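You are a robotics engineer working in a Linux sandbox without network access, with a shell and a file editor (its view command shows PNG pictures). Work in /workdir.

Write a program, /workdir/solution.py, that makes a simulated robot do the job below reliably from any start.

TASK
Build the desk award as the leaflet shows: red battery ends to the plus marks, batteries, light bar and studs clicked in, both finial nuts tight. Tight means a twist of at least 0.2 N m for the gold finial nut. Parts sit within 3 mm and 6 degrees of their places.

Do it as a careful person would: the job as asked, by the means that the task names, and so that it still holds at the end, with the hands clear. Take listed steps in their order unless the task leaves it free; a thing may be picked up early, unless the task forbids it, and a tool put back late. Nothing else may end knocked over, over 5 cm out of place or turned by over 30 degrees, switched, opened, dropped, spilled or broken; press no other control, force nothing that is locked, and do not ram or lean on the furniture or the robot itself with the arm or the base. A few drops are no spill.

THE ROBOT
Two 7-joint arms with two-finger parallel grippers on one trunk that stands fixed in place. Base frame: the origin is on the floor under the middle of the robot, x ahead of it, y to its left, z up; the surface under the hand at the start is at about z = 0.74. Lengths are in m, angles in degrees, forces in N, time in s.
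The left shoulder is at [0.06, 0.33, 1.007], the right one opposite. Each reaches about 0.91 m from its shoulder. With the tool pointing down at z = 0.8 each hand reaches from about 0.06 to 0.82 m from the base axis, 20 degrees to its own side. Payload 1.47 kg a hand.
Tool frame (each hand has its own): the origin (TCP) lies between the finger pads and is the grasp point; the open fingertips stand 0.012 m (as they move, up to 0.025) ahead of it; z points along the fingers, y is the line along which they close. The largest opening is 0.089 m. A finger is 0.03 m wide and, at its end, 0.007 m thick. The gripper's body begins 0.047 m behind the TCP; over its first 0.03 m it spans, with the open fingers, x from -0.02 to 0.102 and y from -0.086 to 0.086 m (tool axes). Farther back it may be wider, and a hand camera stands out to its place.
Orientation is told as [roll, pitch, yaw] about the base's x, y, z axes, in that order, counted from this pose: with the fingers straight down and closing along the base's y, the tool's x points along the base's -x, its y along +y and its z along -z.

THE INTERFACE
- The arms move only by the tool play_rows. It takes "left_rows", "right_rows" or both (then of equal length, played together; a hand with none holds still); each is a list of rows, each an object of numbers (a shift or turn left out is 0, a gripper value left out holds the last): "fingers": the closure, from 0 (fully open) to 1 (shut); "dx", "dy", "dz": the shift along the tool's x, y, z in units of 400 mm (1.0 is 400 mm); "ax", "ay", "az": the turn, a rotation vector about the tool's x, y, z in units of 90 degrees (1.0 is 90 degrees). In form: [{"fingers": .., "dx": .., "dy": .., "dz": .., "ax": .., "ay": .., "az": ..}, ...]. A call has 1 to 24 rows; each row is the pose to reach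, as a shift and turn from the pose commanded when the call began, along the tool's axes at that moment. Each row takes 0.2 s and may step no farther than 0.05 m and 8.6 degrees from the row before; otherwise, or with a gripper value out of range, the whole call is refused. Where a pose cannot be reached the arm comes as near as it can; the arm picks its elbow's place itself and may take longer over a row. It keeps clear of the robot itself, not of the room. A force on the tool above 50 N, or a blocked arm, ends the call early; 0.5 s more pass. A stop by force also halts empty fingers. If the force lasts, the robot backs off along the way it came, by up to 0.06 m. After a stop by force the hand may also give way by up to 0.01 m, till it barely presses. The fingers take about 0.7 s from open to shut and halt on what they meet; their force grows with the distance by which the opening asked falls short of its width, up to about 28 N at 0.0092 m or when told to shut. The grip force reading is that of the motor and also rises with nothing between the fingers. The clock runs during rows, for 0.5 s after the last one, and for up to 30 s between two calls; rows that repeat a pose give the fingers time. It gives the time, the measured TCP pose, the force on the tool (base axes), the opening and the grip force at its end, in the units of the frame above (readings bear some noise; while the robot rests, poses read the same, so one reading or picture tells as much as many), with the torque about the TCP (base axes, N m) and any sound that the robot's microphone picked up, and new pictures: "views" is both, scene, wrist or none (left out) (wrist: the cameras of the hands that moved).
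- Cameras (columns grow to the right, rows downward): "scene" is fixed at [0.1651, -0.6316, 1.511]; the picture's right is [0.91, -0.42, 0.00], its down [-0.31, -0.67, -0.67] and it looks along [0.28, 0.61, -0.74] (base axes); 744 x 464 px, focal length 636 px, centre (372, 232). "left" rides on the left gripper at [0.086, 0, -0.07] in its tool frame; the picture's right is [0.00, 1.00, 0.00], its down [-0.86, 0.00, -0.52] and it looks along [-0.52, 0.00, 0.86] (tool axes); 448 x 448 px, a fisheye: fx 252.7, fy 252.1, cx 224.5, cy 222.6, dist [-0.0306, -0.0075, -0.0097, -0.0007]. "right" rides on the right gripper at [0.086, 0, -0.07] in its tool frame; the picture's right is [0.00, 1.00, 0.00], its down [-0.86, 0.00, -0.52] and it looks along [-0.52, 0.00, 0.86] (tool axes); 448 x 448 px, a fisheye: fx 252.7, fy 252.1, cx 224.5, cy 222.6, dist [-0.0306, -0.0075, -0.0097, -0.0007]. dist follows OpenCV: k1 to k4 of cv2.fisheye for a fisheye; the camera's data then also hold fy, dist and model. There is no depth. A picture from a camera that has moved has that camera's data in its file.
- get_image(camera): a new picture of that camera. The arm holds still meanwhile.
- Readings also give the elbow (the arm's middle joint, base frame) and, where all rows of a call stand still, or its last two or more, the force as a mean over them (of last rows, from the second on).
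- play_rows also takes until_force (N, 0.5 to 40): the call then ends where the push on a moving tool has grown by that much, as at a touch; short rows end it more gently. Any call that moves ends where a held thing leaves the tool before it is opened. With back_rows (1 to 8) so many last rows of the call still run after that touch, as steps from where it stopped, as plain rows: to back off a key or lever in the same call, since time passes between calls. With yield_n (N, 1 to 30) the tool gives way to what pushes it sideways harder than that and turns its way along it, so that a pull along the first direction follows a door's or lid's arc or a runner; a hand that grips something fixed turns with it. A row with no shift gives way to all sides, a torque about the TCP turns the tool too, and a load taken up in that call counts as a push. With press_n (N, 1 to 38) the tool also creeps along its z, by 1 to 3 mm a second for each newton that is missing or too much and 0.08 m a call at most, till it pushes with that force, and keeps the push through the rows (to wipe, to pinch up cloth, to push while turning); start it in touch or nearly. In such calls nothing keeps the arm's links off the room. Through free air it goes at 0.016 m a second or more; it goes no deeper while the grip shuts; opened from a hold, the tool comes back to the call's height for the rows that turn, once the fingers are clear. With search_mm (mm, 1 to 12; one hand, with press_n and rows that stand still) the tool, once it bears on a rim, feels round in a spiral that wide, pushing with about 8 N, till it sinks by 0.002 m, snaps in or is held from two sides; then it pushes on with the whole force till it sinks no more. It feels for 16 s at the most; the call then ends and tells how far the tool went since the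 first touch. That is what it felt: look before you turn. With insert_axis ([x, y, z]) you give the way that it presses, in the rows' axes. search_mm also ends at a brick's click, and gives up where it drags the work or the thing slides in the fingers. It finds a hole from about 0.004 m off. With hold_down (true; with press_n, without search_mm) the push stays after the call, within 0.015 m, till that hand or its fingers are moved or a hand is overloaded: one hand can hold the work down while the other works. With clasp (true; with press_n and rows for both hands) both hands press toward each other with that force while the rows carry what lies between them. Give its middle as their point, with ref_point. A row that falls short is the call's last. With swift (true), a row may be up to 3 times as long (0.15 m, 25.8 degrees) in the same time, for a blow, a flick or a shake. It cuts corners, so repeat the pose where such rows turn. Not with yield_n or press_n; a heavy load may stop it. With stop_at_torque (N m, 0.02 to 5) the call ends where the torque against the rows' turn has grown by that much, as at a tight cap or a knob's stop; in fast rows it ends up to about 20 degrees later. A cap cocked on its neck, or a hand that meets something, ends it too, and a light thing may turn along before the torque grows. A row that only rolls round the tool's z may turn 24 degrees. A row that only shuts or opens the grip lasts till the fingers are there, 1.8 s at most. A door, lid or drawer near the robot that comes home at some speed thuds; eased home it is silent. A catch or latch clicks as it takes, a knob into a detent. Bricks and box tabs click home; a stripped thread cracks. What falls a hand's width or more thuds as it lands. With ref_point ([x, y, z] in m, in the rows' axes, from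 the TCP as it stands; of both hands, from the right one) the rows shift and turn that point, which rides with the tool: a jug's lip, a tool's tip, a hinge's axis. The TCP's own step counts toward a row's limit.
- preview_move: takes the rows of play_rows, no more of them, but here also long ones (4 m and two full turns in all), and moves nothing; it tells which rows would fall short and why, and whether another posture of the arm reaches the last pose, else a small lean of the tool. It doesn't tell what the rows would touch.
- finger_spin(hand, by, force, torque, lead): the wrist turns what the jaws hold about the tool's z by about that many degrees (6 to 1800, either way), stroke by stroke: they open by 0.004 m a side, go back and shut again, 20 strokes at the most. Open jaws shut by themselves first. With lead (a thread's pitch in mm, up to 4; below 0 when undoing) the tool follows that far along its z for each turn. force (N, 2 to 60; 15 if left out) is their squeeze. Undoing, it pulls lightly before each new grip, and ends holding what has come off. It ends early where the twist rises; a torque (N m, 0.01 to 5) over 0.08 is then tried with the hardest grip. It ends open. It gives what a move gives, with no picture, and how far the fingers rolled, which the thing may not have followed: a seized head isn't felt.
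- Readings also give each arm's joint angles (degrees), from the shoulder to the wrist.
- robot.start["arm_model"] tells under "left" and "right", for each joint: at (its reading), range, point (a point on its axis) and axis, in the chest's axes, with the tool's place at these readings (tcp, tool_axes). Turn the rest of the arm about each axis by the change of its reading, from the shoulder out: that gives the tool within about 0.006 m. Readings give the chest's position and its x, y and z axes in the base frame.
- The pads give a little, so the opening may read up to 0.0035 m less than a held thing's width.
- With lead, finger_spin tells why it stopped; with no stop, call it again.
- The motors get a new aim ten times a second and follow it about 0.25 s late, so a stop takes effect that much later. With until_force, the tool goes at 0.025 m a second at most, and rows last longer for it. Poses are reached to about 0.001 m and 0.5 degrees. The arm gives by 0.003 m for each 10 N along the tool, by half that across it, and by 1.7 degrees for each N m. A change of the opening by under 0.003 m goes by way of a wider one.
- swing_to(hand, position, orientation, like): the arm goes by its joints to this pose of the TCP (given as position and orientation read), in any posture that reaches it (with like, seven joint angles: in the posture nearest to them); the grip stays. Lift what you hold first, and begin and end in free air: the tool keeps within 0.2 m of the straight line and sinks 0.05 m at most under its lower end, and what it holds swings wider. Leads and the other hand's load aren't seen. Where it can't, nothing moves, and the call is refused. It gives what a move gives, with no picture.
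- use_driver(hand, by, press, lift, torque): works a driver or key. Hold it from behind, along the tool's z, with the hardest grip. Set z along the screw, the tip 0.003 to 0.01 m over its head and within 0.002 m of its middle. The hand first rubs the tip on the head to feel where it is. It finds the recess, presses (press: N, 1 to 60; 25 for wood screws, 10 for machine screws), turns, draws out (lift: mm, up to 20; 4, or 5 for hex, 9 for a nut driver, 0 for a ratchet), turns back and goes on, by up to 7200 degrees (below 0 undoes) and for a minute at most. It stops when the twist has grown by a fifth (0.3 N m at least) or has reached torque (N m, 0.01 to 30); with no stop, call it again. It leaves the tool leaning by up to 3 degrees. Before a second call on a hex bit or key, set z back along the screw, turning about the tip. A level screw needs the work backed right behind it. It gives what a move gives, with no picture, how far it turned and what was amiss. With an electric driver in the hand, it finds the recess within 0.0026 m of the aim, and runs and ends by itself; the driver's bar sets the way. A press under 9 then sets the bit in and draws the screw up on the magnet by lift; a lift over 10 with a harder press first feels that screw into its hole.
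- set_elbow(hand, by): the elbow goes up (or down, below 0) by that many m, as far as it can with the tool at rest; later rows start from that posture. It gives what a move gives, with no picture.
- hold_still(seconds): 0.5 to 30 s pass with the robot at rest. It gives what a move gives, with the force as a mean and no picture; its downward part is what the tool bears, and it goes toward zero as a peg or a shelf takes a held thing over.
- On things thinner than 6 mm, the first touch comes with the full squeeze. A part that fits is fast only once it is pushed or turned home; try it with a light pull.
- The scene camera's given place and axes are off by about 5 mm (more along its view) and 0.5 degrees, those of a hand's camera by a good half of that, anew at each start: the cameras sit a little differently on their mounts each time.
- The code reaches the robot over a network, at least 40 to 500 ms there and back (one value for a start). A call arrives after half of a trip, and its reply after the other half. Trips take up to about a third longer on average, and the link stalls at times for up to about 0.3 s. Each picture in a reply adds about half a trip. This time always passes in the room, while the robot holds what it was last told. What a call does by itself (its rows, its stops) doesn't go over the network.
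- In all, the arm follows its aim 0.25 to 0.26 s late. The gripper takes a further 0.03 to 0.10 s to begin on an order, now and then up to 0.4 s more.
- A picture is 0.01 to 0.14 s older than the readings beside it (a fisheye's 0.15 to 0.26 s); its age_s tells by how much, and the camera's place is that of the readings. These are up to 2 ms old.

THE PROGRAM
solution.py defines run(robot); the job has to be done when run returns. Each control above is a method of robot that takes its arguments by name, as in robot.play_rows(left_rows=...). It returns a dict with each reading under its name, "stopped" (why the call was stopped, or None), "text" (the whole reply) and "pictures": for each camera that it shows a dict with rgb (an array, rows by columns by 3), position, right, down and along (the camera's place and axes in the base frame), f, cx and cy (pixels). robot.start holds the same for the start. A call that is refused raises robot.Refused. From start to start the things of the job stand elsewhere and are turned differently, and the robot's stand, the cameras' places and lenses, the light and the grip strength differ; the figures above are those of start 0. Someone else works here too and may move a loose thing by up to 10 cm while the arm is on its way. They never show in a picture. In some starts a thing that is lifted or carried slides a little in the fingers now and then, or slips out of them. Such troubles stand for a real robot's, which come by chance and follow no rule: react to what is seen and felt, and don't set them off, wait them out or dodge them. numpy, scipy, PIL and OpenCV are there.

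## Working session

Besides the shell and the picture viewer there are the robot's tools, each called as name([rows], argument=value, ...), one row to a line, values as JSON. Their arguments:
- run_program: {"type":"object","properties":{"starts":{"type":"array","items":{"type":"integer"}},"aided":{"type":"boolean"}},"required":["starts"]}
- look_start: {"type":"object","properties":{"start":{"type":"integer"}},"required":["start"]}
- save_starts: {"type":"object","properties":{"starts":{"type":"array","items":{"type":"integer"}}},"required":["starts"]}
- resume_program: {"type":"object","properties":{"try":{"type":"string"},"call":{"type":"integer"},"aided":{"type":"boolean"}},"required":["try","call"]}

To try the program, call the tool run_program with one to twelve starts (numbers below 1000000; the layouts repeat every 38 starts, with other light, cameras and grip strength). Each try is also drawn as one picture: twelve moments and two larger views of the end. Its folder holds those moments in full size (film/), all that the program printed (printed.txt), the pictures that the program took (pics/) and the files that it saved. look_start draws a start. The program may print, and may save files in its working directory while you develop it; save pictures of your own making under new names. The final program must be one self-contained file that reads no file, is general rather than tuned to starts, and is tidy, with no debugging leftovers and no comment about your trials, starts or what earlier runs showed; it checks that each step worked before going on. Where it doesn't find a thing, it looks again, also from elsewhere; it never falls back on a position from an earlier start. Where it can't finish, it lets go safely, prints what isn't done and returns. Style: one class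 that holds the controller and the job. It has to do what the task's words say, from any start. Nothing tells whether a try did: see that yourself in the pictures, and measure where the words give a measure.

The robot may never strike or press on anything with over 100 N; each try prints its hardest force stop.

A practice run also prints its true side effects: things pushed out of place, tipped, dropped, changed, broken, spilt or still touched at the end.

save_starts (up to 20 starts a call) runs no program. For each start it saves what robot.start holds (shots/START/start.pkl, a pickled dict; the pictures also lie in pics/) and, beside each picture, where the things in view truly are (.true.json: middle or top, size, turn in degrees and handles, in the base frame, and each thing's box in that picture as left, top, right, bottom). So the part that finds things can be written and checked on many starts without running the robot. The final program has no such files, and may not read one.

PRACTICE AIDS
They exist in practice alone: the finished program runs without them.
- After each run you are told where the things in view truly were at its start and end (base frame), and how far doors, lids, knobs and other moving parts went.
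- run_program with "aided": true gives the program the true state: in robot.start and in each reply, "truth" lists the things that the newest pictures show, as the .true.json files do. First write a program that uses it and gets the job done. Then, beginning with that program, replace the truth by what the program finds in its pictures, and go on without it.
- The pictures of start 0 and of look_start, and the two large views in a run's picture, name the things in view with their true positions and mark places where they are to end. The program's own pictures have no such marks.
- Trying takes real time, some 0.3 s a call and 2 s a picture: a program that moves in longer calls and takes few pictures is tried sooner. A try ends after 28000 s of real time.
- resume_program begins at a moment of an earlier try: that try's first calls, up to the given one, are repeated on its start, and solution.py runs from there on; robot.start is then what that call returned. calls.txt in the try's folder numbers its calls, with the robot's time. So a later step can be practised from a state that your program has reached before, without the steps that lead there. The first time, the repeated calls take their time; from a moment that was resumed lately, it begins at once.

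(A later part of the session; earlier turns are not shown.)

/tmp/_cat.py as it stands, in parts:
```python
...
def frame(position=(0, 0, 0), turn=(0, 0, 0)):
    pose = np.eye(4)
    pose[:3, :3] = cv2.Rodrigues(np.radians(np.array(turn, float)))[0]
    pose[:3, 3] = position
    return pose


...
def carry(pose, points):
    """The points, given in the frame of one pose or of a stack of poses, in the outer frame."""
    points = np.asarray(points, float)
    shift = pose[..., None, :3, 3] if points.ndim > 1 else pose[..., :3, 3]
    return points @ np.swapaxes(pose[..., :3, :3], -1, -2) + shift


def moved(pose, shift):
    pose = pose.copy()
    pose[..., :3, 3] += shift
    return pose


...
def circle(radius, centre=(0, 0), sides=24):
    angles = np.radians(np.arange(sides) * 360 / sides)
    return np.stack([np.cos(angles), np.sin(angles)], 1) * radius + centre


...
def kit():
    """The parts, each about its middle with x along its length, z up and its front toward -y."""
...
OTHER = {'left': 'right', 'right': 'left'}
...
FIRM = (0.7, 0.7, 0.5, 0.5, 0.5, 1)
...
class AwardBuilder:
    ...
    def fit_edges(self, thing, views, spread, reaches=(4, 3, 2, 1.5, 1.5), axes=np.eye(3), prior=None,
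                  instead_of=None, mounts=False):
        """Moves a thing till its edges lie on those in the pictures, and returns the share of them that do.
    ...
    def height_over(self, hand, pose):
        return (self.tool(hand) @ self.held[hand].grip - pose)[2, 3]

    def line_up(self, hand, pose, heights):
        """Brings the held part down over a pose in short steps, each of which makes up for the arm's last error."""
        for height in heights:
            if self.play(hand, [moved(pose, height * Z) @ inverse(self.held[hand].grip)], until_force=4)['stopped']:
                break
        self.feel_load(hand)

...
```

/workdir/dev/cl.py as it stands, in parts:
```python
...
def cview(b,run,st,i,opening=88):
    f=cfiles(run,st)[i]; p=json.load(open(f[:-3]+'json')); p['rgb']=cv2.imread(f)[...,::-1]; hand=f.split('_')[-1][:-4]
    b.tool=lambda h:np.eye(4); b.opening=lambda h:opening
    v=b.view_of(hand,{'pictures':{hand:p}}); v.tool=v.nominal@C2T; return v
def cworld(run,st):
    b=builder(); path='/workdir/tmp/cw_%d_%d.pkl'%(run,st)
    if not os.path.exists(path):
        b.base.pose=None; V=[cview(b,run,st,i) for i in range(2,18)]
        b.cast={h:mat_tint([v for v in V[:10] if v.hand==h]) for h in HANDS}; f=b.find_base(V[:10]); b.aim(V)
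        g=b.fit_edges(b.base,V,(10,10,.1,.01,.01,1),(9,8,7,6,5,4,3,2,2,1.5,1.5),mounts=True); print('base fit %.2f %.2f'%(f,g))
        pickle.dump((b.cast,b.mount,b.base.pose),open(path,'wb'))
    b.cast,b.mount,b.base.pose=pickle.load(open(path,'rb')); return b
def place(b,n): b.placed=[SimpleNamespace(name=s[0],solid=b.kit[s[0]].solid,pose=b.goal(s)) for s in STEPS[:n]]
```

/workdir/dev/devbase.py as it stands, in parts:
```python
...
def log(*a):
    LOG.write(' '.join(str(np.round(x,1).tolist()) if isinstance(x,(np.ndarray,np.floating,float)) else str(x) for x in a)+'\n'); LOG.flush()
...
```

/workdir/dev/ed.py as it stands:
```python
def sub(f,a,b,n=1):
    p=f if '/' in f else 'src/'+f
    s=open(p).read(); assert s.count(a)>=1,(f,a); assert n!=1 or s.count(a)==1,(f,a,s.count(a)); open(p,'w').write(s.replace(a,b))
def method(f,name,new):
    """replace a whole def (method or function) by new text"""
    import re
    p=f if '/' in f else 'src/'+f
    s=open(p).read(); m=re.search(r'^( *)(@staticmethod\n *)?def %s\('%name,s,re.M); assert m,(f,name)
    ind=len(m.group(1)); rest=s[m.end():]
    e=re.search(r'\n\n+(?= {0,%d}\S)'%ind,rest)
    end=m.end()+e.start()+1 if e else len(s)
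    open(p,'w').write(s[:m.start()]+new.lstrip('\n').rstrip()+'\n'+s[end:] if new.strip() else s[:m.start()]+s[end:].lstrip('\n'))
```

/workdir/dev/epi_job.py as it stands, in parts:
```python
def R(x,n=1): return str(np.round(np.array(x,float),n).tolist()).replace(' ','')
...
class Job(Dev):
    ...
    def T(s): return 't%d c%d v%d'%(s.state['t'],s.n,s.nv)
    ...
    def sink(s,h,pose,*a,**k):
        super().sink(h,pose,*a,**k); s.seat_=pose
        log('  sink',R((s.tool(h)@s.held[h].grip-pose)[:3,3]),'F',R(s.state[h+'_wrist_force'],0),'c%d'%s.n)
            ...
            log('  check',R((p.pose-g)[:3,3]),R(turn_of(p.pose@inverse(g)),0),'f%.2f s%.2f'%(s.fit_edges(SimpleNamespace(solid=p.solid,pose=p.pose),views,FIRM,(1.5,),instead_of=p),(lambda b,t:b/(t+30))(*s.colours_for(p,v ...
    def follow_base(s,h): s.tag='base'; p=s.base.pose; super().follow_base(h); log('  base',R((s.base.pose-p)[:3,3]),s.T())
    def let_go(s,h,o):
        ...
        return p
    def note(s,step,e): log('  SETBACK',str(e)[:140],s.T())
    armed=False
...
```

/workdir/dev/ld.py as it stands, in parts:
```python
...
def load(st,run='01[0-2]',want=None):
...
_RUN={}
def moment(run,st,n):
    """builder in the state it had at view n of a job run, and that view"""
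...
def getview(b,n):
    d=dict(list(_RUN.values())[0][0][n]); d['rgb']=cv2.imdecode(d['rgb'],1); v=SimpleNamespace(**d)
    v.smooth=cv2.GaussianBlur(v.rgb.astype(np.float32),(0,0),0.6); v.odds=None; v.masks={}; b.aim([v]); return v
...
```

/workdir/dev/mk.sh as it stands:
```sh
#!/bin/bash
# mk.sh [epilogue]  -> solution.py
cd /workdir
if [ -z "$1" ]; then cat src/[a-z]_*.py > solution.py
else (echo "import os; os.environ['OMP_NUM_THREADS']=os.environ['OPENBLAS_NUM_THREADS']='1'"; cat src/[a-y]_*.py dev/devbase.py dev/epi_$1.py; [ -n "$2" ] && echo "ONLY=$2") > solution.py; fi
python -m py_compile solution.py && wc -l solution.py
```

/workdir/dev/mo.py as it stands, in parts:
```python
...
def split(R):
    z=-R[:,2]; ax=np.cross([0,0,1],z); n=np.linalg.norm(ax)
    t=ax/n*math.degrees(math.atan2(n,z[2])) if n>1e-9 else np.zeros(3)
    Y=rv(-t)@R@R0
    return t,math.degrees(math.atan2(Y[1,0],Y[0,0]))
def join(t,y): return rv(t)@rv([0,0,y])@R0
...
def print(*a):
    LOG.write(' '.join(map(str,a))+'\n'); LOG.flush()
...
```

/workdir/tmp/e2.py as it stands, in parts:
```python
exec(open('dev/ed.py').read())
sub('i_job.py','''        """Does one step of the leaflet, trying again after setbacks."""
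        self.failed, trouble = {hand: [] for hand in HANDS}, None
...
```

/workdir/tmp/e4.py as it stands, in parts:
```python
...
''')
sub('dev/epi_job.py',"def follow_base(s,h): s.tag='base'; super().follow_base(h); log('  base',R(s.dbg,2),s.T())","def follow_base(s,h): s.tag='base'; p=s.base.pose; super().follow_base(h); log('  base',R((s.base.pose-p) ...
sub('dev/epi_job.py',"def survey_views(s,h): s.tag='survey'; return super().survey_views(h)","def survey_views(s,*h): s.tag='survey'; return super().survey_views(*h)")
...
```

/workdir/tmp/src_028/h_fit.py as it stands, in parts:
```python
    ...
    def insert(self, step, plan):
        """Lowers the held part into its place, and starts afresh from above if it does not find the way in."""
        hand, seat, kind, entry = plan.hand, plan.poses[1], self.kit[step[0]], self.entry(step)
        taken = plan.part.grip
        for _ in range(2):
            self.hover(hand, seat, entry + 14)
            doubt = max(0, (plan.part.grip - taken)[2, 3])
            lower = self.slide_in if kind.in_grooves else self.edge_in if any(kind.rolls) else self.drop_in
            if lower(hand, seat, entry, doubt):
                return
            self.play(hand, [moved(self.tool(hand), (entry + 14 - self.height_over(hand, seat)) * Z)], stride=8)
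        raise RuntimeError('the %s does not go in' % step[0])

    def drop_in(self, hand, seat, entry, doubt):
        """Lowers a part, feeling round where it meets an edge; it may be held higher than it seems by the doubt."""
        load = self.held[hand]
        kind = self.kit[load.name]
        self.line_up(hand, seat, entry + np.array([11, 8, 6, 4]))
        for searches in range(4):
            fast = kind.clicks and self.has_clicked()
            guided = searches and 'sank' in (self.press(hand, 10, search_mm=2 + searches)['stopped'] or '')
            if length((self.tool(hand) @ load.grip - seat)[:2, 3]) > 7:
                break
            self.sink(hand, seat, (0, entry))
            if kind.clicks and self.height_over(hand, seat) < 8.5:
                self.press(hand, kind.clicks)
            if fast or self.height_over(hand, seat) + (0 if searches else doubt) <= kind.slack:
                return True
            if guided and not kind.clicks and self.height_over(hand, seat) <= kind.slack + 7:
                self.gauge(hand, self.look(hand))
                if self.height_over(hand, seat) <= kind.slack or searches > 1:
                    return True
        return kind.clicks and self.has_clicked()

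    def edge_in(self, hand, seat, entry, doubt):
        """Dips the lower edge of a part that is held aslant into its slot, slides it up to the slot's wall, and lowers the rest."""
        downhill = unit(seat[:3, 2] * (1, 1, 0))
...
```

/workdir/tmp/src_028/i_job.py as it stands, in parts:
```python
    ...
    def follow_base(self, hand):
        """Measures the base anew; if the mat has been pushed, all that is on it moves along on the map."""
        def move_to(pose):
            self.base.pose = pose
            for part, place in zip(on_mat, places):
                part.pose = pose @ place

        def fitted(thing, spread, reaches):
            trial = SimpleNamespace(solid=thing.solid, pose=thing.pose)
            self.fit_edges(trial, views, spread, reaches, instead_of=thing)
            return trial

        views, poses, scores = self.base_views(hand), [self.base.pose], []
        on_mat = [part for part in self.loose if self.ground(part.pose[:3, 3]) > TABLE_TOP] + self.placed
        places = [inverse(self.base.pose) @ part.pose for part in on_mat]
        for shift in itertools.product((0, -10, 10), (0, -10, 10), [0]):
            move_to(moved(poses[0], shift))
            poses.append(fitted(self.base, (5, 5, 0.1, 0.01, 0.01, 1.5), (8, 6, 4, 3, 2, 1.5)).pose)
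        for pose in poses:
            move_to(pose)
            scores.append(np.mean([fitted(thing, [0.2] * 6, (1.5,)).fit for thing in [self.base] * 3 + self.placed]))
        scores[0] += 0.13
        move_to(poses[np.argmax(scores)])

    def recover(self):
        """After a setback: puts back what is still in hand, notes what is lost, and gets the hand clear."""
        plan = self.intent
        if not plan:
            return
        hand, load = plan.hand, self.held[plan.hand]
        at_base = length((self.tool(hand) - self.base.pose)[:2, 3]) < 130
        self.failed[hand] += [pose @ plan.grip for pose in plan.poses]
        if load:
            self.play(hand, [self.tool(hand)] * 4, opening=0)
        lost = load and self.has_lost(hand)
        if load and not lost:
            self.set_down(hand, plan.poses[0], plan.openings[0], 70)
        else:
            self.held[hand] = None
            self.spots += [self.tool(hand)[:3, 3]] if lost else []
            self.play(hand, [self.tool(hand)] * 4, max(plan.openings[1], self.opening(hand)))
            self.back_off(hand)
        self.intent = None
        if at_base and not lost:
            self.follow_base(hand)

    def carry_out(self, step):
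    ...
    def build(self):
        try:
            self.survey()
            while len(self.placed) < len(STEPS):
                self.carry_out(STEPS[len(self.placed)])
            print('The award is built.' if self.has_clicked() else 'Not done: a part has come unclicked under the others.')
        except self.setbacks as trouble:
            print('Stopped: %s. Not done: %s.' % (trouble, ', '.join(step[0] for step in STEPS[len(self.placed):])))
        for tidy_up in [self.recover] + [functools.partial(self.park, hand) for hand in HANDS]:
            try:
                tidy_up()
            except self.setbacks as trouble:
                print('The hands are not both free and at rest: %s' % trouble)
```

```bash
cd /workdir; cut -c1-330 runs/029_start338/log.txt; cat tmp/t10.txt
```

```text
start [-144.3,418.3,109.0] [-0.08,0.08,89.92] F [-0.1,-0.1,-0.7] M [0.01,0.04,0.01] w48.6 [('maple pillar', '[469.0,152.0,841.0]', -96.0, 5), ('maple pillar', '[452.0,3.0,841.0]', 84.0, 5), ('d name panel', '[456.0,79.0,889.0]', -96.0, 5), ('nut top beam', '[455.0,82.0,931.0]', -90.0, 1)]
  press 10 {'search_mm': 3} [-144.1,418.2,28.8] F [0.0,1.0,0.0] M [-0.02,-0.03] c2
None
search [-144.1,418.2,28.8] [-0.08,0.08,89.92] F [0.2,0.7,0.1] M [-0.02,-0.03,-0.02] w48.6 [('maple pillar', '[469.0,152.0,841.0]', -96.0, 5), ('maple pillar', '[452.0,3.0,841.0]', 84.0, 5), ('d name panel', '[456.0,79.0,889.0]', -96.0, 5), ('nut top beam', '[455.0,82.0,931.0]', -90.0, 1)]
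  sink [-144.5,418.3,-4.2] F [-0.0,0.0,-0.0] c4
sunk [-144.5,418.3,-4.2] [-0.08,0.08,89.92] F [-0.3,0.3,-0.4] M [0.0,0.01,0.04] w48.6 [('maple pillar', '[469.0,152.0,841.0]', -96.0, 5), ('maple pillar', '[452.0,3.0,841.0]', 84.0, 5), ('d name panel', '[456.0,79.0,889.0]', -96.0, 5), ('nut top beam', '[455.0,82.0,931.0]', -90.0, 1)]
  press 10 {'search_mm': 4} [-144.6,417.9,-84.0] F [1.0,-0.0,1.0] M [-0.02,0.01] c6
None
search [-144.6,417.9,-84.0] [-0.08,0.08,89.92] F [0.9,-0.5,0.9] M [-0.02,0.01,0.0] w48.6 [('maple pillar', '[469.0,152.0,841.0]', -96.0, 5), ('maple pillar', '[452.0,3.0,841.0]', 84.0, 5), ('d name panel', '[456.0,79.0,889.0]', -96.0, 5), ('nut top beam', '[455.0,82.0,931.0]', -90.0, 1)]
  sink [-144.6,417.9,-84.0] F [1.0,-0.0,1.0] c7
sunk [-144.6,417.9,-84.0] [-0.08,0.08,89.92] F [0.9,-0.5,0.9] M [-0.02,0.01,0.0] w48.6 [('maple pillar', '[469.0,152.0,841.0]', -96.0, 5), ('maple pillar', '[452.0,3.0,841.0]', 84.0, 5), ('d name panel', '[456.0,79.0,889.0]', -96.0, 5), ('nut top beam', '[455.0,82.0,931.0]', -90.0, 1)]
  press 10 {'search_mm': 5} [-143.6,418.3,-158.9] F [-1.0,0.0,8.0] M [0.08,0.08] c9
None
search [-143.6,418.3,-158.9] [-0.08,-0.08,90.02] F [-1.4,0.5,8.4] M [0.08,0.08,0.01] w48.0 [('maple pillar', '[469.0,152.0,841.0]', -96.0, 5), ('maple pillar', '[452.0,3.0,841.0]', 84.0, 5), ('d name panel', '[456.0,79.0,889.0]', -96.0, 5), ('nut top beam', '[455.0,82.0,931.0]', -90.0, 1)]
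  sink [-143.6,418.3,-158.9] F [-1.0,0.0,8.0] c10
sunk [-143.6,418.3,-158.9] [-0.08,-0.08,90.02] F [-1.4,0.5,8.4] M [0.08,0.08,0.01] w48.0 [('maple pillar', '[469.0,152.0,841.0]', -96.0, 5), ('maple pillar', '[452.0,3.0,841.0]', 84.0, 5), ('d name panel', '[456.0,79.0,889.0]', -96.0, 5), ('nut top beam', '[455.0,82.0,931.0]', -90.0, 1)]
lift [-145.6,416.0,-155.7] [0.0,0.0,90.02] F [0.0,-0.2,0.6] M [0.03,0.01,-0.02] w47.0 [('maple pillar', '[469.0,152.0,841.0]', -96.0, 5), ('maple pillar', '[452.0,3.0,841.0]', 84.0, 5), ('d name panel', '[456.0,79.0,889.0]', -96.0, 5), ('nut top beam', '[455.0,82.0,931.0]', -90.0, 1)]
lift [-145.3,417.2,-151.5] [0.0,0.0,90.02] F [0.2,0.2,-0.5] M [0.01,0.01,0.03] w47.5 [('maple pillar', '[469.0,152.0,841.0]', -96.0, 5), ('maple pillar', '[452.0,3.0,841.0]', 84.0, 5), ('d name panel', '[456.0,79.0,889.0]', -96.0, 5), ('nut top beam', '[455.0,82.0,931.0]', -90.0, 1)]
lift [-145.3,417.0,-146.3] [0.0,0.0,90.02] F [-0.1,0.0,-0.3] M [0.01,0.0,0.02] w47.2 [('maple pillar', '[469.0,152.0,841.0]', -96.0, 5), ('maple pillar', '[452.0,3.0,841.0]', 84.0, 5), ('d name panel', '[456.0,79.0,889.0]', -96.0, 5), ('nut top beam', '[455.0,82.0,931.0]', -90.0, 1)]
lift [-145.4,417.0,-141.0] [0.0,0.0,90.02] F [-1.4,-0.2,0.2] M [-0.01,-0.02,-0.02] w47.7 [('maple pillar', '[469.0,152.0,841.0]', -96.0, 5), ('maple pillar', '[452.0,3.0,841.0]', 84.0, 5), ('d name panel', '[456.0,79.0,889.0]', -96.0, 5), ('nut top beam', '[455.0,82.0,931.0]', -90.0, 1)]
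lift [-144.8,416.5,-136.0] [-0.08,-0.08,90.02] F [0.3,-0.4,-0.4] M [0.02,-0.01,-0.05] w47.7 [('maple pillar', '[469.0,152.0,841.0]', -96.0, 5), ('maple pillar', '[452.0,3.0,841.0]', 84.0, 5), ('d name panel', '[456.0,79.0,889.0]', -96.0, 5), ('nut top beam', '[455.0,82.0,931.0]', -90.0, 1)]
lift [-144.9,416.6,-132.0] [0.0,0.0,90.02] F [0.3,-0.5,0.8] M [-0.01,-0.01,0.01] w47.7 [('maple pillar', '[469.0,152.0,841.0]', -96.0, 5), ('maple pillar', '[452.0,3.0,841.0]', 84.0, 5), ('d name panel', '[456.0,79.0,889.0]', -96.0, 5), ('nut top beam', '[455.0,82.0,931.0]', -90.0, 1)]
END 13 t1116 c23 v13 cpu2
(130, 131, 132) [0. 0. 0.] [0. 0. 0.] [0.14, 0.0, 0.0, 0.0, 0.11, 0.1, 0.13, 0.32, 0.04, 0.22, 0.2, 0.21, 0.16, 0.26] [0.14, 0.0, 0.0, 0.0, 0.11, 0.1, 0.13, 0.32, 0.04, 0.22, 0.2, 0.21, 0.16, 0.26]
(139, 140, 141) [0. 0. 0.] [0. 0. 0.] [0.17, 0.0, 0.0, 0.0, 0.16, 0.09, 0.14, 0.28, 0.03, 0.21, 0.3, 0.34, 0.27, 0.34] [0.17, 0.0, 0.0, 0.0, 0.16, 0.09, 0.14, 0.28, 0.03, 0.21, 0.3, 0.34, 0.27, 0.34]
(148, 149, 150) [0. 0. 0.] [0. 0. 0.] [0.13, 0.0, 0.0, 0.0, 0.12, 0.15, 0.13, 0.29, 0.04, 0.21, 0.21, 0.23, 0.17, 0.23] [0.13, 0.0, 0.0, 0.0, 0.12, 0.15, 0.13, 0.29, 0.04, 0.21, 0.21, 0.23, 0.17, 0.23]
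```

```bash
cd /workdir && awk '$1>=392 && $1<=436 {printf "%d:%.1f%s ", $1, $2-p, ($4=="play_rows"?"":"("$4")")} {p=$2}' runs/028_start338/calls.txt; echo; ls runs/028_start338/pics | sed 's/_.*//' | sort -n | tail -1; python - <<'E'
import json,glob
for n in ('447','449','463','471'):
    p=json.load(open(glob.glob('/workdir/runs/028_start338/pics/%s_*.json'%n)[0])); print(n,p['position'],p['along'])
E
python - <<'E'
# timeline of the beam step in a normal try, for comparison
L=[l.split() for l in open('/workdir/runs/028_start330/calls.txt') if l.split()[0].isdigit()]
print(' '.join('%s:%.1f'%(L[i][0],float(L[i][1])-float(L[i-1][1])) for i in range(385,410)))
E
grep -A14 "^STEP beam" runs/024_start273/log.txt | cut -c1-200; grep "STEP beam" -A12 runs/025_start313/log.txt | cut -c1-200 | tail -9
```

```text
392:2.4 393:2.8 394:2.1 395:1.4 396:1.4 397:1.4 398:1.4 399:1.1 400:2.3 401:3.3 402:1.3 403:1.0 404:1.0 405:1.0 406:2.1 407:3.1 408:1.3 409:17.4 410:1.1 411:8.3 412:1.2 413:1.6 414:1.9 415:1.4 416:1.1 417:1.5 418:1.7 419:16.3 420:1.6 421:1.6 422:3.3 423:3.5 424:1.0 425:1.9 426:1.9 427:1.9 428:1.3 429:1.0(set_elbow) 430:3.4 431:5.8 432:1.4 433:1.1(set_elbow) 434:3.4 435:6.7 436:1.1(set_elbow) 
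1221
447 [0.3014, -0.0081, 0.8472] [-0.0315, 0.5169, -0.8555]
449 [0.4528, -0.0066, 1.0288] [0.001, 0.5126, -0.8587]
463 [0.4553, -0.0063, 1.0293] [-0.0057, 0.5139, -0.8579]
471 [0.3003, -0.0183, 0.9058] [-0.034, 0.6534, -0.7562]
386:4.4 387:2.5 388:5.2 389:2.0 390:1.1 391:2.0 392:3.6 393:1.2 394:1.0 395:0.9 396:1.0 397:1.8 398:18.2 399:1.5 400:1.9 401:1.2 402:2.1 403:2.3 404:4.1 405:1.3 406:1.2 407:2.3 408:3.7 409:1.9 410:1.2
STEP beam 0 t1527 c655 v170 cpu110
  re beam d[1.4,0.9,-0.3] y90 t0 s0.89 f0.87 err[0.5,1.1,-0.0] ty-90,0 v172
  plan left fit 0.2 [404.0,-19.0,756.0] > [555.0,-20.0,901.0] lean [0.0,0.0] head [-90.0,-90.0] grip [0.0,0.0,20.0] [48, 39]
  held w29.9 [0.7,0.0,0.3] t1542 c662 v173
  gauge [-0.1,-0.1,0.1] err[-1.0,-0.5,-0.2] ty-90,0 v173
  sink [1.2,-1.5,23.5] F [0.0,0.0,0.0] c668
   >> 669  row 7 (left hand): it sank and bears again, or is held from two sides
  press 10 {'search_mm': 3} [1.6,1.7,0.2] F [-0.0,-0.0,1.0] M [0.0,-0.01] c669
  sink [1.6,1.6,0.2] F [-0.0,0.0,0.0] c670
  check [1.2,1.4,0.8] [-0.0,-2.0,-0.0] f0.82 s0.93 TRUE[1.7,1.1,0.0] y-90 t0 v177
STEP crest 0 t1566 c674 v177 cpu112
  re crest d[0.4,0.5,-0.0] y88 t0 s0.90 f0.68 err[-0.6,-0.3,0.5] ty-90,0 v179
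  plan right fit 0.4 [549.0,-350.0,781.0] > [555.0,-20.0,929.0] lean [0.0,0.0] head [-91.0,90.0] grip [0.0,0.0,25.0] [28, 19]
  held w10.2 [0.2,0.0,0.2] t1588 c683 v180
  gauge [-1.6,0.6,-0.2] err[0.5,0.1,-0.5] ty90,1 v180
  held w29.8 [0.4,0.0,-0.1] t3937 c1564 v662
  gauge [-0.1,3.5,0.5] err[1.1,-0.1,-3.8] ty-90,1 v662
  sink [-0.9,-0.7,5.1] F [-1.0,0.0,1.0] c1570
   >> 1571  row 7 (left hand): it sank and bears again, or is held from two sides snap
  press 10 {'search_mm': 3} [-0.9,1.0,2.6] F [-1.0,1.0,1.0] M [0.12,0.0] c1571
  sink [-0.9,1.0,2.6] F [1.0,-0.0,0.0] c1572
  gauge [-0.1,-0.0,-0.8] err[0.5,0.2,-0.6] ty-91,1 v663
   >> 1574  row 7 (left hand): it sank and bears again, or is held from two sides
  press 10 {'search_mm': 4} [-0.7,-0.3,0.5] F [-6.0,2.0,1.0] M [-0.01,0.1] c1574
```

```bash
cd /workdir && cat > tmp/e3.py <<'E'
exec(open('dev/ed.py').read())
sub('h_fit.py','''            lower = self.slide_in if kind.in_grooves else self.edge_in if any(kind.rolls) else self.drop_in
''','''            lower = self.slide_in if kind.in_grooves else {'light bar': self.edge_in, 'beam': self.thread_on}.get(step[0], self.drop_in)
''')
sub('h_fit.py','''        """Lowers a part, feeling round where it meets an edge; it may be held higher than it seems by the doubt."""
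        load = self.held[hand]
        kind = self.kit[load.name]
        self.line_up(hand, seat, entry + np.array([11, 8, 6, 4]))
''','''        self.line_up(hand, seat, entry + np.array([11, 8, 6, 4]))
        return self.feel_down(hand, seat, entry, doubt)

    def thread_on(self, hand, seat, entry, doubt):
        """Tries a part on both rods at once, too lightly to cock it on one of them, each time a little to another side."""
        mouth = moved(seat, entry * Z)
        self.line_up(hand, mouth, (11, 8))
        for offset in [(0, 0), *circle(1.5, sides=6), *circle(2.8, sides=10)]:
            self.line_up(hand, mouth @ frame((*offset, 0)), (6, 4.5, 3))
            self.sink(hand, seat, (0, entry), 2.5)
            if self.height_over(hand, mouth) + min(doubt, 4) < -7:
                return self.feel_down(hand, seat, entry, doubt)
        return False

    def feel_down(self, hand, seat, entry, doubt):
        """Lowers a part, feeling round where it meets an edge; it may be held higher than it seems by the doubt."""
        load = self.held[hand]
        kind = self.kit[load.name]
''')
sub('i_job.py','''        """Measures the base anew; if the mat has been pushed, all that is on it moves along on the map."""''',
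'''        """Measures the base anew and tells whether it is found; if the mat has been pushed, all on it moves along on the map."""''')
sub('i_job.py','''        move_to(poses[np.argmax(scores)])
''','''        move_to(poses[np.argmax(scores)])
        return fitted(self.base, FIRM, (2, 1.5)).fit > 0.25
''')
sub('i_job.py','''        if at_base and not lost:
            self.follow_base(hand)
''','''        if at_base and not lost and not (self.follow_base(hand) or self.follow_base(OTHER[hand])):
            raise LookupError('the base no longer stands in its corner stops')
''')
sub('i_job.py','''        except self.setbacks as trouble:
            print('Stopped''','''        except (*self.setbacks, LookupError) as trouble:
            print('Stopped''')
sub('i_job.py','''            except self.setbacks as trouble:
                print('The hands are not both free and at rest: %s' % trouble)''','''            except (*self.setbacks, LookupError) as trouble:
                print('While getting the hands clear: %s.' % trouble)''')
sub('dev/epi_job.py',"super().follow_base(h); log('  base',R((s.base.pose-p)[:3,3]),s.T())","r=super().follow_base(h); log('  base',r,R((s.base.pose-p)[:3,3]),s.T()); return r")
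E
python tmp/e3.py && cat > dev/t_fb3.py <<'E'
exec(open('/workdir/dev/ld.py').read())
for run,st in eval(sys.argv[1]):
    b,_=moment(run,st,17); V=list(_RUN.values())[0][0]; row=[]
    for k in [i for i in range(18,len(V)-4) if V[i]['tag']=='base' and V[i-1]['tag']!='base'][:8]:
        b,_=moment(run,st,k+3); views=[getview(b,i) for i in range(k,k+3) if V[i]['tag']=='base']
        t=SimpleNamespace(solid=b.base.solid,pose=b.base.pose); row.append('%d:%.2f'%(len(b.placed),b.fit_edges(t,views,FIRM,(2,1.5),instead_of=b.base)))
    print(run,st,*row,flush=True)
E
cat > tmp/t11.py <<'E'
exec(open('/workdir/dev/cl.py').read())
for ids in ((130,131,132),(139,140,141),(148,149,150),(157,158,159)):
    b=cworld(28,338); place(b,13); b.loose=[]; V=[cview(b,28,338,i,40) for i in ids]
    print(ids,'%.2f'%b.fit_edges(SimpleNamespace(solid=b.base.solid,pose=b.base.pose),V,FIRM,(2,1.5),instead_of=b.base))
E
(timeout 100 python dev/t_fb3.py "[(25,s) for s in range(304,310)]" > tmp/p1.txt 2>&1 & (timeout 30 python tmp/t11.py; timeout 70 python dev/t_fb3.py "[(25,s) for s in range(310,316)]") > tmp/p2.txt 2>&1; wait); cat tmp/p1.txt tmp/p2.txt
```

```text
25 304 2:0.74 4:0.59 7:0.70 9:0.49
25 305 1:0.51 1:0.51 3:0.51 3:0.51 3:0.44 3:0.53 3:0.63 3:0.62
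25 306 0:0.80 2:0.83
25 307 1:0.63 1:0.60 2:0.44 3:0.72 3:0.66 3:0.73 3:0.58 3:0.74
25 308 1:0.88 1:0.77 1:0.83 2:0.57
25 309 2:0.78 2:0.85 2:0.87 2:0.85 2:0.80 2:0.82 2:0.84 2:0.74
(130, 131, 132) 0.16
(139, 140, 141) 0.18
(148, 149, 150) 0.16
(157, 158, 159) 0.17
25 310 2:0.72 3:0.63 4:0.69 4:0.49 4:0.53 4:0.51 4:0.44 4:0.51
25 311 1:0.74 3:0.77 6:0.77 9:0.56
25 312 0:0.62 0:0.87 0:0.66 0:0.86 0:0.87 0:0.65 0:0.64 0:0.85
25 313 1:0.64 1:0.61 2:0.58 4:0.59 4:0.57 7:0.54 9:0.57
25 314 4:0.74 4:0.71 7:0.67 8:0.44 9:0.62
25 315 4:0.76 5:0.79 6:0.75 6:0.74
```

```bash
cd /workdir && python - <<'E'
exec(open('dev/ed.py').read())
sub('dev/epi_job.py',"    def note(s,step,e):","""    def thread_on(s,h,seat,*a):
        if 'SKEW' in globals(): d=carry(frame(turn=s.number*70*Z),SKEW[s.number%len(SKEW)]*X); seat=moved(seat,d); log('  skew',R(d))
        return super().thread_on(h,seat,*a)
    def note(s,step,e):""")
E
dev/mk.sh job "[8,9,13];SKEW=(2.0,2.8,0,2.4,3.2,1.8)"
```

```text
2100 solution.py
```

run_program(starts=[338,340,341,342,343,345], aided=true)

```text
start 338: the program ran to its end; ended at 326 s after 120 calls; force stops 0; side effects: none; picture: runs/030_start338/film.png
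truly, at the start (base frame, m): maple battery cover middle [0.27, 0.33, 0.76], turned -90.0 degrees; grooved maple pillar middle [0.505, -0.11, 0.809], turned -90.0 degrees; grooved maple pillar middle [0.505, -0.18, 0.809], turned 90.0 degrees; blue play panel middle [0.499, 0.33, 0.784], turned -90.0 degrees; walnut middle rail middle [0.367, 0.416, 0.755], turned 110.0 degrees; gold name panel middle [0.585, 0.189, 0.759], turned 17.0 degrees; walnut top beam middle [0.303, 0.08, 0.756], turned -90.0 degrees; gold star crest middle [0.45, -0.25, 0.78], turned -90.0 degrees; green battery cell middle [0.407, -0.348, 0.747], turned -11.0 degrees; green battery cell middle [0.542, -0.333, 0.747], turned 170.0 degrees; green battery cell middle [0.359, -0.328, 0.747], turned 152.0 degrees; blue star stud middle [0.203, -0.176, 0.745], turned 146.0 degrees; blue star stud middle [0.247, -0.032, 0.754], turned -16.0 degrees; blue star stud middle [0.27, -0.116, 0.754], turned -112.0 degrees; gold finial nut middle [0.28, -0.254, 0.763], turned -89.0 degrees; gold finial nut middle [0.404, -0.157, 0.763], turned 138.0 degrees
truly, at the end (base frame, m): maple battery cover middle [0.27, 0.33, 0.76], turned -90.0 degrees; grooved maple pillar middle [0.456, 0.155, 0.834], turned -90.0 degrees; grooved maple pillar middle [0.457, 0.005, 0.834], turned 90.0 degrees; blue play panel middle [0.499, 0.33, 0.784], turned -90.0 degrees; walnut middle rail middle [0.367, 0.416, 0.755], turned 110.0 degrees; gold name panel middle [0.585, 0.189, 0.759], turned 17.0 degrees; walnut top beam middle [0.456, 0.081, 0.901], turned -89.0 degrees; gold star crest middle [0.45, -0.25, 0.78], turned -90.0 degrees; green battery cell middle [0.407, -0.348, 0.747], turned -11.0 degrees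; green battery cell middle [0.542, -0.333, 0.747], turned 170.0 degrees; green battery cell middle [0.359, -0.328, 0.747], turned 152.0 degrees; blue star stud middle [0.203, -0.176, 0.745], turned 146.0 degrees; blue star stud middle [0.247, -0.032, 0.754], turned -16.0 degrees; blue star stud middle [0.27, -0.116, 0.754], turned -111.0 degrees; gold finial nut middle [0.28, -0.254, 0.763], turned -89.0 degrees; gold finial nut middle [0.404, -0.157, 0.763], turned 138.0 degrees
Not done: a part has come unclicked under the others.

start 340: the program ran to its end; ended at 349 s after 152 calls; force stops 0; side effects: none; picture: runs/030_start340/film.png
truly, at the start (base frame, m): maple battery cover middle [0.327, 0.327, 0.76], turned 87.0 degrees; grooved maple pillar middle [0.605, -0.11, 0.809], turned -90.0 degrees; grooved maple pillar middle [0.605, -0.18, 0.809], turned 90.0 degrees; blue play panel middle [0.599, 0.33, 0.784], turned -90.0 degrees; walnut middle rail middle [0.685, 0.254, 0.755], turned 17.0 degrees; gold name panel middle [0.446, 0.398, 0.759], turned -21.0 degrees; walnut top beam middle [0.42, 0.131, 0.756], turned -88.0 degrees; gold star crest middle [0.55, -0.25, 0.78], turned -90.0 degrees; green battery cell middle [0.485, -0.075, 0.756], turned -41.0 degrees; green battery cell middle [0.548, -0.389, 0.747], turned -93.0 degrees; green battery cell middle [0.357, 0.156, 0.756], turned 66.0 degrees; blue star stud middle [0.35, -0.042, 0.754], turned 108.0 degrees; blue star stud middle [0.428, -0.296, 0.751], turned -70.0 degrees; blue star stud middle [0.507, -0.25, 0.754], turned 88.0 degrees; gold finial nut middle [0.321, 0.031, 0.763], turned -8.0 degrees; gold finial nut middle [0.413, -0.348, 0.754],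 turned 136.0 degrees
truly, at the end (base frame, m): maple battery cover middle [0.327, 0.327, 0.76], turned 87.0 degrees; grooved maple pillar middle [0.556, 0.155, 0.834], turned -90.0 degrees; grooved maple pillar middle [0.556, 0.005, 0.834], turned 90.0 degrees; blue play panel middle [0.599, 0.33, 0.784], turned -90.0 degrees; walnut middle rail middle [0.685, 0.254, 0.755], turned 17.0 degrees; gold name panel middle [0.446, 0.398, 0.759], turned -21.0 degrees; walnut top beam middle [0.557, 0.08, 0.901], turned -90.0 degrees; gold star crest middle [0.55, -0.25, 0.78], turned -90.0 degrees; green battery cell middle [0.485, -0.075, 0.756], turned -41.0 degrees; green battery cell middle [0.548, -0.389, 0.747], turned -93.0 degrees; green battery cell middle [0.357, 0.156, 0.756], turned 66.0 degrees; blue star stud middle [0.35, -0.042, 0.754], turned 108.0 degrees; blue star stud middle [0.428, -0.296, 0.751], turned -70.0 degrees; blue star stud middle [0.507, -0.25, 0.754], turned 88.0 degrees; gold finial nut middle [0.321, 0.031, 0.763], turned -8.0 degrees; gold finial nut middle [0.413, -0.348, 0.754], turned 136.0 degrees
Not done: a part has come unclicked under the others.

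start 341: the program ran to its end; ended at 303 s after 110 calls; force stops 0; side effects: none; picture: runs/030_start341/film.png
truly, at the start (base frame, m): maple battery cover middle [0.27, 0.33, 0.76], turned -90.0 degrees; grooved maple pillar middle [0.505, -0.11, 0.809], turned -90.0 degrees; grooved maple pillar middle [0.505, -0.18, 0.809], turned 90.0 degrees; blue play panel middle [0.499, 0.33, 0.784], turned -90.0 degrees; walnut middle rail middle [0.35, 0.382, 0.755], turned -100.0 degrees; gold name panel middle [0.41, 0.367, 0.759], turned 80.0 degrees; walnut top beam middle [0.303, 0.08, 0.756], turned -90.0 degrees; gold star crest middle [0.45, -0.25, 0.78], turned -90.0 degrees; green battery cell middle [0.413, -0.136, 0.756], turned 155.0 degrees; green battery cell middle [0.315, -0.062, 0.756], turned -7.0 degrees; green battery cell middle [0.282, -0.266, 0.756], turned 157.0 degrees; blue star stud middle [0.209, -0.269, 0.751], turned -54.0 degrees; blue star stud middle [0.509, -0.068, 0.754], turned -107.0 degrees; blue star stud middle [0.238, -0.012, 0.754], turned -61.0 degrees; gold finial nut middle [0.594, 0.184, 0.763], turned -155.0 degrees; gold finial nut middle [0.202, -0.221, 0.758], turned 29.0 degrees
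truly, at the end (base frame, m): maple battery cover middle [0.27, 0.33, 0.76], turned -90.0 degrees; grooved maple pillar middle [0.456, 0.155, 0.834], turned -89.0 degrees; grooved maple pillar middle [0.456, 0.005, 0.834], turned 90.0 degrees; blue play panel middle [0.499, 0.33, 0.784], turned -90.0 degrees; walnut middle rail middle [0.35, 0.382, 0.755], turned -100.0 degrees; gold name panel middle [0.41, 0.367, 0.759], turned 80.0 degrees; walnut top beam middle [0.457, 0.081, 0.901], turned -90.0 degrees; gold star crest middle [0.45, -0.25, 0.78], turned -90.0 degrees; green battery cell middle [0.413, -0.136, 0.756], turned 155.0 degrees; green battery cell middle [0.315, -0.062, 0.756], turned -7.0 degrees; green battery cell middle [0.282, -0.266, 0.756], turned 157.0 degrees; blue star stud middle [0.209, -0.269, 0.751], turned -54.0 degrees; blue star stud middle [0.509, -0.068, 0.754], turned -107.0 degrees; blue star stud middle [0.238, -0.012, 0.754], turned -61.0 degrees; gold finial nut middle [0.594, 0.184, 0.763], turned -155.0 degrees; gold finial nut middle [0.202, -0.221, 0.758], turned 28.0 degrees
Not done: a part has come unclicked under the others.

start 342: the program ran to its end; ended at 321 s after 104 calls; force stops 0; side effects: none; picture: runs/030_start342/film.png
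truly, at the start (base frame, m): maple battery cover middle [0.293, 0.403, 0.76], turned 89.0 degrees; grooved maple pillar middle [0.555, -0.06, 0.809], turned -90.0 degrees; grooved maple pillar middle [0.555, -0.13, 0.809], turned 90.0 degrees; blue play panel middle [0.549, 0.38, 0.784], turned -90.0 degrees; walnut middle rail middle [0.399, 0.365, 0.755], turned -134.0 degrees; gold name panel middle [0.48, 0.38, 0.759], turned -90.0 degrees; walnut top beam middle [0.353, 0.13, 0.756], turned -90.0 degrees; gold star crest middle [0.5, -0.2, 0.78], turned -90.0 degrees; green battery cell middle [0.255, -0.166, 0.747], turned -84.0 degrees; green battery cell middle [0.423, -0.056, 0.756], turned 24.0 degrees; green battery cell middle [0.426, -0.287, 0.747], turned 161.0 degrees; blue star stud middle [0.301, -0.226, 0.754], turned -127.0 degrees; blue star stud middle [0.534, -0.019, 0.754], turned -111.0 degrees; blue star stud middle [0.522, -0.297, 0.745], turned 18.0 degrees; gold finial nut middle [0.321, -0.289, 0.754], turned -167.0 degrees; gold finial nut middle [0.48, -0.048, 0.763], turned -118.0 degrees
truly, at the end (base frame, m): maple battery cover middle [0.293, 0.403, 0.76], turned 89.0 degrees; grooved maple pillar middle [0.506, 0.205, 0.834], turned -91.0 degrees; grooved maple pillar middle [0.505, 0.055, 0.834], turned 90.0 degrees; blue play panel middle [0.549, 0.38, 0.784], turned -90.0 degrees; walnut middle rail middle [0.399, 0.365, 0.755], turned -134.0 degrees; gold name panel middle [0.48, 0.38, 0.759], turned -90.0 degrees; walnut top beam middle [0.507, 0.13, 0.901], turned -90.0 degrees; gold star crest middle [0.5, -0.2, 0.78], turned -90.0 degrees; green battery cell middle [0.255, -0.166, 0.747], turned -84.0 degrees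; green battery cell middle [0.423, -0.056, 0.756], turned 24.0 degrees; green battery cell middle [0.426, -0.287, 0.747], turned 161.0 degrees; blue star stud middle [0.301, -0.226, 0.754], turned -127.0 degrees; blue star stud middle [0.534, -0.019, 0.754], turned -111.0 degrees; blue star stud middle [0.522, -0.297, 0.745], turned 18.0 degrees; gold finial nut middle [0.321, -0.289, 0.754], turned -167.0 degrees; gold finial nut middle [0.48, -0.048, 0.763], turned -118.0 degrees
Not done: a part has come unclicked under the others.

start 343: the program ran to its end; ended at 302 s after 147 calls; force stops 0; side effects: none; picture: runs/030_start343/film.png
truly, at the start (base frame, m): maple battery cover middle [0.282, 0.253, 0.757], turned -99.0 degrees; grooved maple pillar middle [0.505, -0.26, 0.809], turned -90.0 degrees; grooved maple pillar middle [0.505, -0.33, 0.809], turned 90.0 degrees; blue play panel middle [0.499, 0.18, 0.784], turned -90.0 degrees; walnut middle rail middle [0.365, 0.18, 0.755], turned -90.0 degrees; gold name panel middle [0.408, 0.079, 0.759], turned -6.0 degrees; walnut top beam middle [0.303, -0.07, 0.756], turned -90.0 degrees; gold star crest middle [0.45, -0.4, 0.78], turned -90.0 degrees; green battery cell middle [0.236, 0.034, 0.756], turned -162.0 degrees; green battery cell middle [0.391, -0.293, 0.756], turned 57.0 degrees; green battery cell middle [0.453, -0.321, 0.756], turned -62.0 degrees; blue star stud middle [0.281, -0.334, 0.754], turned 77.0 degrees; blue star stud middle [0.253, -0.172, 0.754], turned -115.0 degrees; blue star stud middle [0.311, -0.477, 0.745], turned -101.0 degrees; gold finial nut middle [0.442, -0.225, 0.763], turned 39.0 degrees; gold finial nut middle [0.395, -0.453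, 0.758], turned -74.0 degrees
truly, at the end (base frame, m): maple battery cover middle [0.282, 0.254, 0.757], turned -99.0 degrees; grooved maple pillar middle [0.457, 0.004, 0.834], turned -90.0 degrees; grooved maple pillar middle [0.457, -0.145, 0.834], turned 90.0 degrees; blue play panel middle [0.499, 0.18, 0.784], turned -90.0 degrees; walnut middle rail middle [0.365, 0.18, 0.755], turned -90.0 degrees; gold name panel middle [0.408, 0.079, 0.759], turned -6.0 degrees; walnut top beam middle [0.457, -0.07, 0.901], turned -90.0 degrees; gold star crest middle [0.45, -0.4, 0.78], turned -90.0 degrees; green battery cell middle [0.236, 0.034, 0.756], turned -162.0 degrees; green battery cell middle [0.391, -0.293, 0.756], turned 57.0 degrees; green battery cell middle [0.453, -0.321, 0.756], turned -62.0 degrees; blue star stud middle [0.281, -0.334, 0.754], turned 77.0 degrees; blue star stud middle [0.253, -0.172, 0.754], turned -115.0 degrees; blue star stud middle [0.311, -0.477, 0.745], turned -101.0 degrees; gold finial nut middle [0.442, -0.225, 0.763], turned 39.0 degrees; gold finial nut middle [0.395, -0.454, 0.758], turned -73.0 degrees
Not done: a part has come unclicked under the others.

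start 345: the program ran to its end; ended at 262 s after 105 calls; force stops 0; side effects: none; picture: runs/030_start345/film.png
truly, at the start (base frame, m): maple battery cover middle [0.27, 0.38, 0.76], turned -90.0 degrees; grooved maple pillar middle [0.505, -0.06, 0.809], turned -90.0 degrees; grooved maple pillar middle [0.505, -0.13, 0.809], turned 90.0 degrees; blue play panel middle [0.499, 0.38, 0.784], turned -90.0 degrees; walnut middle rail middle [0.424, 0.273, 0.755], turned -4.0 degrees; gold name panel middle [0.559, 0.3, 0.759], turned 82.0 degrees; walnut top beam middle [0.303, 0.13, 0.756], turned -90.0 degrees; gold star crest middle [0.45, -0.2, 0.78], turned -90.0 degrees; green battery cell middle [0.303, -0.006, 0.756], turned 40.0 degrees; green battery cell middle [0.285, -0.222, 0.756], turned 1.0 degrees; green battery cell middle [0.201, -0.2, 0.747], turned -87.0 degrees; blue star stud middle [0.224, -0.139, 0.754], turned 95.0 degrees; blue star stud middle [0.208, -0.046, 0.751], turned 148.0 degrees; blue star stud middle [0.27, -0.289, 0.745], turned 111.0 degrees; gold finial nut middle [0.447, -0.024, 0.763], turned 5.0 degrees; gold finial nut middle [0.301, -0.127, 0.763], turned 68.0 degrees
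truly, at the end (base frame, m): maple battery cover middle [0.27, 0.38, 0.76], turned -90.0 degrees; grooved maple pillar middle [0.456, 0.204, 0.834], turned -90.0 degrees; grooved maple pillar middle [0.457, 0.054, 0.834], turned 90.0 degrees; blue play panel middle [0.499, 0.38, 0.784], turned -90.0 degrees; walnut middle rail middle [0.424, 0.273, 0.755], turned -4.0 degrees; gold name panel middle [0.559, 0.3, 0.759], turned 82.0 degrees; walnut top beam middle [0.456, 0.13, 0.901], turned -90.0 degrees; gold star crest middle [0.45, -0.2, 0.78], turned -90.0 degrees; green battery cell middle [0.303, -0.006, 0.756], turned 40.0 degrees; green battery cell middle [0.285, -0.222, 0.756], turned 1.0 degrees; green battery cell middle [0.201, -0.2, 0.747], turned -87.0 degrees; blue star stud middle [0.224, -0.139, 0.754], turned 95.0 degrees; blue star stud middle [0.208, -0.046, 0.751], turned 149.0 degrees; blue star stud middle [0.27, -0.289, 0.745], turned 111.0 degrees; gold finial nut middle [0.447, -0.024, 0.763], turned 5.0 degrees; gold finial nut middle [0.301, -0.127, 0.763], turned 68.0 degrees
Not done: a part has come unclicked under the others.
```

```bash
cd /workdir; for d in runs/030_start*; do echo $d; sed -n '/^STEP beam/,$p' $d/log.txt | grep -v "  re \|held\|gauge" | cut -c1-130 | head -34; done
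```

```text
runs/030_start338
STEP beam 0 t261 c94 v32 cpu55
  plan left fit 0.3 [302.0,80.0,756.0] > [455.0,79.0,901.0] lean [0.0,0.0] head [-90.0,-90.0] grip [0.0,0.0,20.0] [48, 39]
  skew [0.0,0.0,0.0]
  sink [0.9,1.2,7.0] F [-1.0,1.0,0.0] c111
  sink [1.2,-0.2,4.8] F [1.0,0.0,0.0] c112
  press 10 {'search_mm': 3} [0.8,1.6,2.0] F [0.0,0.0,0.0] M [0.02,0.01] c113
  sink [0.8,1.3,2.0] F [-0.0,1.0,0.0] c114
  check [-1.2,0.2,0.9] [-0.0,-1.0,1.0] f0.71 s0.98 TRUE[0.6,1.8,0.0] y-89 t0 v40
END 3 t326 c120 v40 cpu57
runs/030_start340
STEP beam 0 t227 c76 v30 cpu52
  plan left fit 1.1 [421.0,132.0,756.0] > [556.0,81.0,901.0] lean [0.0,0.0] head [-88.0,-90.0] grip [0.0,0.0,20.0] [48, 39]
  skew [2.5,2.1,0.0]
  sink [0.1,-0.9,23.5] F [1.0,-1.0,0.0] c96
  sink [0.7,1.8,23.3] F [-1.0,-0.0,0.0] c100
  sink [-0.8,0.3,23.0] F [0.0,0.0,0.0] c104
  sink [-1.8,-0.3,23.3] F [1.0,-0.0,1.0] c108
  sink [0.3,-2.7,23.1] F [0.0,-0.0,0.0] c112
  sink [1.1,-0.6,23.1] F [-0.0,0.0,1.0] c116
  sink [0.8,0.8,26.4] F [-1.0,-0.0,1.0] c120
  sink [0.5,3.1,26.4] F [-0.0,-0.0,1.0] c124
  sink [-1.3,2.2,26.5] F [-0.0,1.0,-0.0] c128
  sink [-2.9,0.4,26.5] F [1.0,1.0,-0.0] c132
  sink [-1.5,-1.4,25.8] F [-0.0,-0.0,1.0] c136
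  sink [-1.4,-3.5,7.3] F [-0.0,-0.0,1.0] c140
  sink [-1.4,-3.5,7.3] F [-0.0,1.0,1.0] c141
  press 10 {'search_mm': 3} [-0.4,-3.2,3.0] F [-5.0,1.0,2.0] M [-0.03,0.1] c142
  sink [-1.6,-3.2,2.9] F [-5.0,1.0,4.0] c143
  eased 3 [-6.0,2.0,2.0] [0.0,1.0,0.0]
  check [1.1,-0.5,0.4] [-0.0,-1.0,0.0] f0.70 s0.95 TRUE[1.0,-0.7,0.0] y-90 t0 v38
END 3 t348 c152 v38 cpu54
runs/030_start341
STEP beam 0 t249 c85 v30 cpu54
  plan left fit 0.3 [304.0,80.0,756.0] > [457.0,80.0,901.0] lean [0.0,0.0] head [-90.0,-90.0] grip [0.0,0.0,20.0] [48, 39]
  skew [-0.6,1.7,0.0]
  sink [0.5,-0.6,3.8] F [-0.0,-0.0,0.0] c104
  sink [0.3,-1.0,-0.1] F [0.0,-0.0,0.0] c105
  check [0.6,0.0,0.7] [-0.0,-1.0,-0.0] f0.78 s0.97 TRUE[0.2,0.9,0.0] y-90 t0 v37
END 3 t302 c110 v37 cpu56
runs/030_start342
STEP beam 0 t248 c76 v32 cpu52
  plan left fit 2.1 [353.0,130.0,756.0] > [506.0,130.0,901.0] lean [0.0,0.0] head [-90.0,-90.0] grip [-20.0,0.0,20.0] [42, 39]
  skew [-2.0,0.0,0.0]
  sink [0.3,0.3,23.0] F [-0.0,-1.0,0.0] c92
  sink [0.9,-1.3,4.6] F [1.0,0.0,0.0] c96
  sink [1.0,-1.1,4.6] F [0.0,-0.0,0.0] c97
  press 10 {'search_mm': 3} [2.0,-0.1,0.4] F [-2.0,1.0,2.0] M [-0.02,0.03] c98
  sink [2.4,-0.1,0.4] F [0.0,-0.0,0.0] c99
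  check [0.1,-1.0,0.9] [-0.0,-1.0,-0.0] f0.80 s0.97 TRUE[0.9,0.4,0.0] y-90 t0 v39
END 3 t320 c104 v39 cpu55
runs/030_start343
STEP beam 0 t209 c78 v30 cpu55
  plan right fit 0.2 [303.0,-70.0,756.0] > [455.0,-70.0,901.0] lean [0.0,0.0] head [90.0,90.0] grip [0.0,0.0,20.0] [48, 39]
  skew [-1.0,-2.6,0.0]
  sink [0.5,1.0,23.4] F [-0.0,-0.0,1.0] c97
  sink [0.4,-1.3,23.2] F [0.0,0.0,0.0] c101
  sink [1.6,-0.6,23.4] F [0.0,-1.0,0.0] c105
  sink [1.8,0.7,22.9] F [1.0,-1.0,0.0] c109
  sink [1.0,2.1,20.3] F [2.0,1.0,-1.0] c113
  sink [0.9,2.7,20.6] F [3.0,0.0,-1.0] c115
  sink [-1.9,-0.9,23.0] F [2.0,-0.0,0.0] c119
  sink [0.5,-2.6,23.2] F [-1.0,0.0,0.0] c123
  sink [2.3,-2.6,23.1] F [0.0,-1.0,-0.0] c127
  sink [3.4,-0.5,23.1] F [-0.0,0.0,1.0] c131
  sink [2.4,0.5,23.0] F [1.0,-1.0,-0.0] c135
  sink [2.5,2.2,8.6] F [0.0,1.0,-2.0] c139
  sink [2.6,2.3,3.9] F [1.0,0.0,1.0] c140
  press 10 {'search_mm': 3} [2.9,3.4,-1.3] F [-1.0,-0.0,-0.0] M [-0.04,-0.02] c141
  sink [3.0,3.4,-1.3] F [0.0,0.0,1.0] c142
  check [1.0,1.0,1.0] [0.0,0.0,0.0] f0.78 s0.97 TRUE[1.6,0.1,0.0] y-90 t0 v37
END 3 t301 c147 v37 cpu58
runs/030_start345
STEP beam 0 t205 c70 v30 cpu57
  plan left fit 0.3 [303.0,131.0,756.0] > [455.0,130.0,901.0] lean [0.0,0.0] head [-90.0,-90.0] grip [0.0,0.0,20.0] [48, 39]
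  skew [2.1,1.2,0.0]
  sink [0.7,-1.3,23.1] F [-1.0,-0.0,0.0] c87
  sink [1.4,1.6,23.6] F [0.0,0.0,0.0] c91
  sink [-1.7,-0.5,22.3] F [0.0,-2.0,-0.0] c95
  sink [-0.9,-0.7,0.2] F [0.0,-1.0,0.0] c99
  sink [-1.3,-0.7,0.1] F [-0.0,-1.0,1.0] c100
  check [0.0,0.2,0.8] [0.0,-1.0,-0.0] f0.78 s0.96 TRUE[0.5,-0.2,0.0] y-90 t0 v37
END 3 t262 c105 v37 cpu60
```

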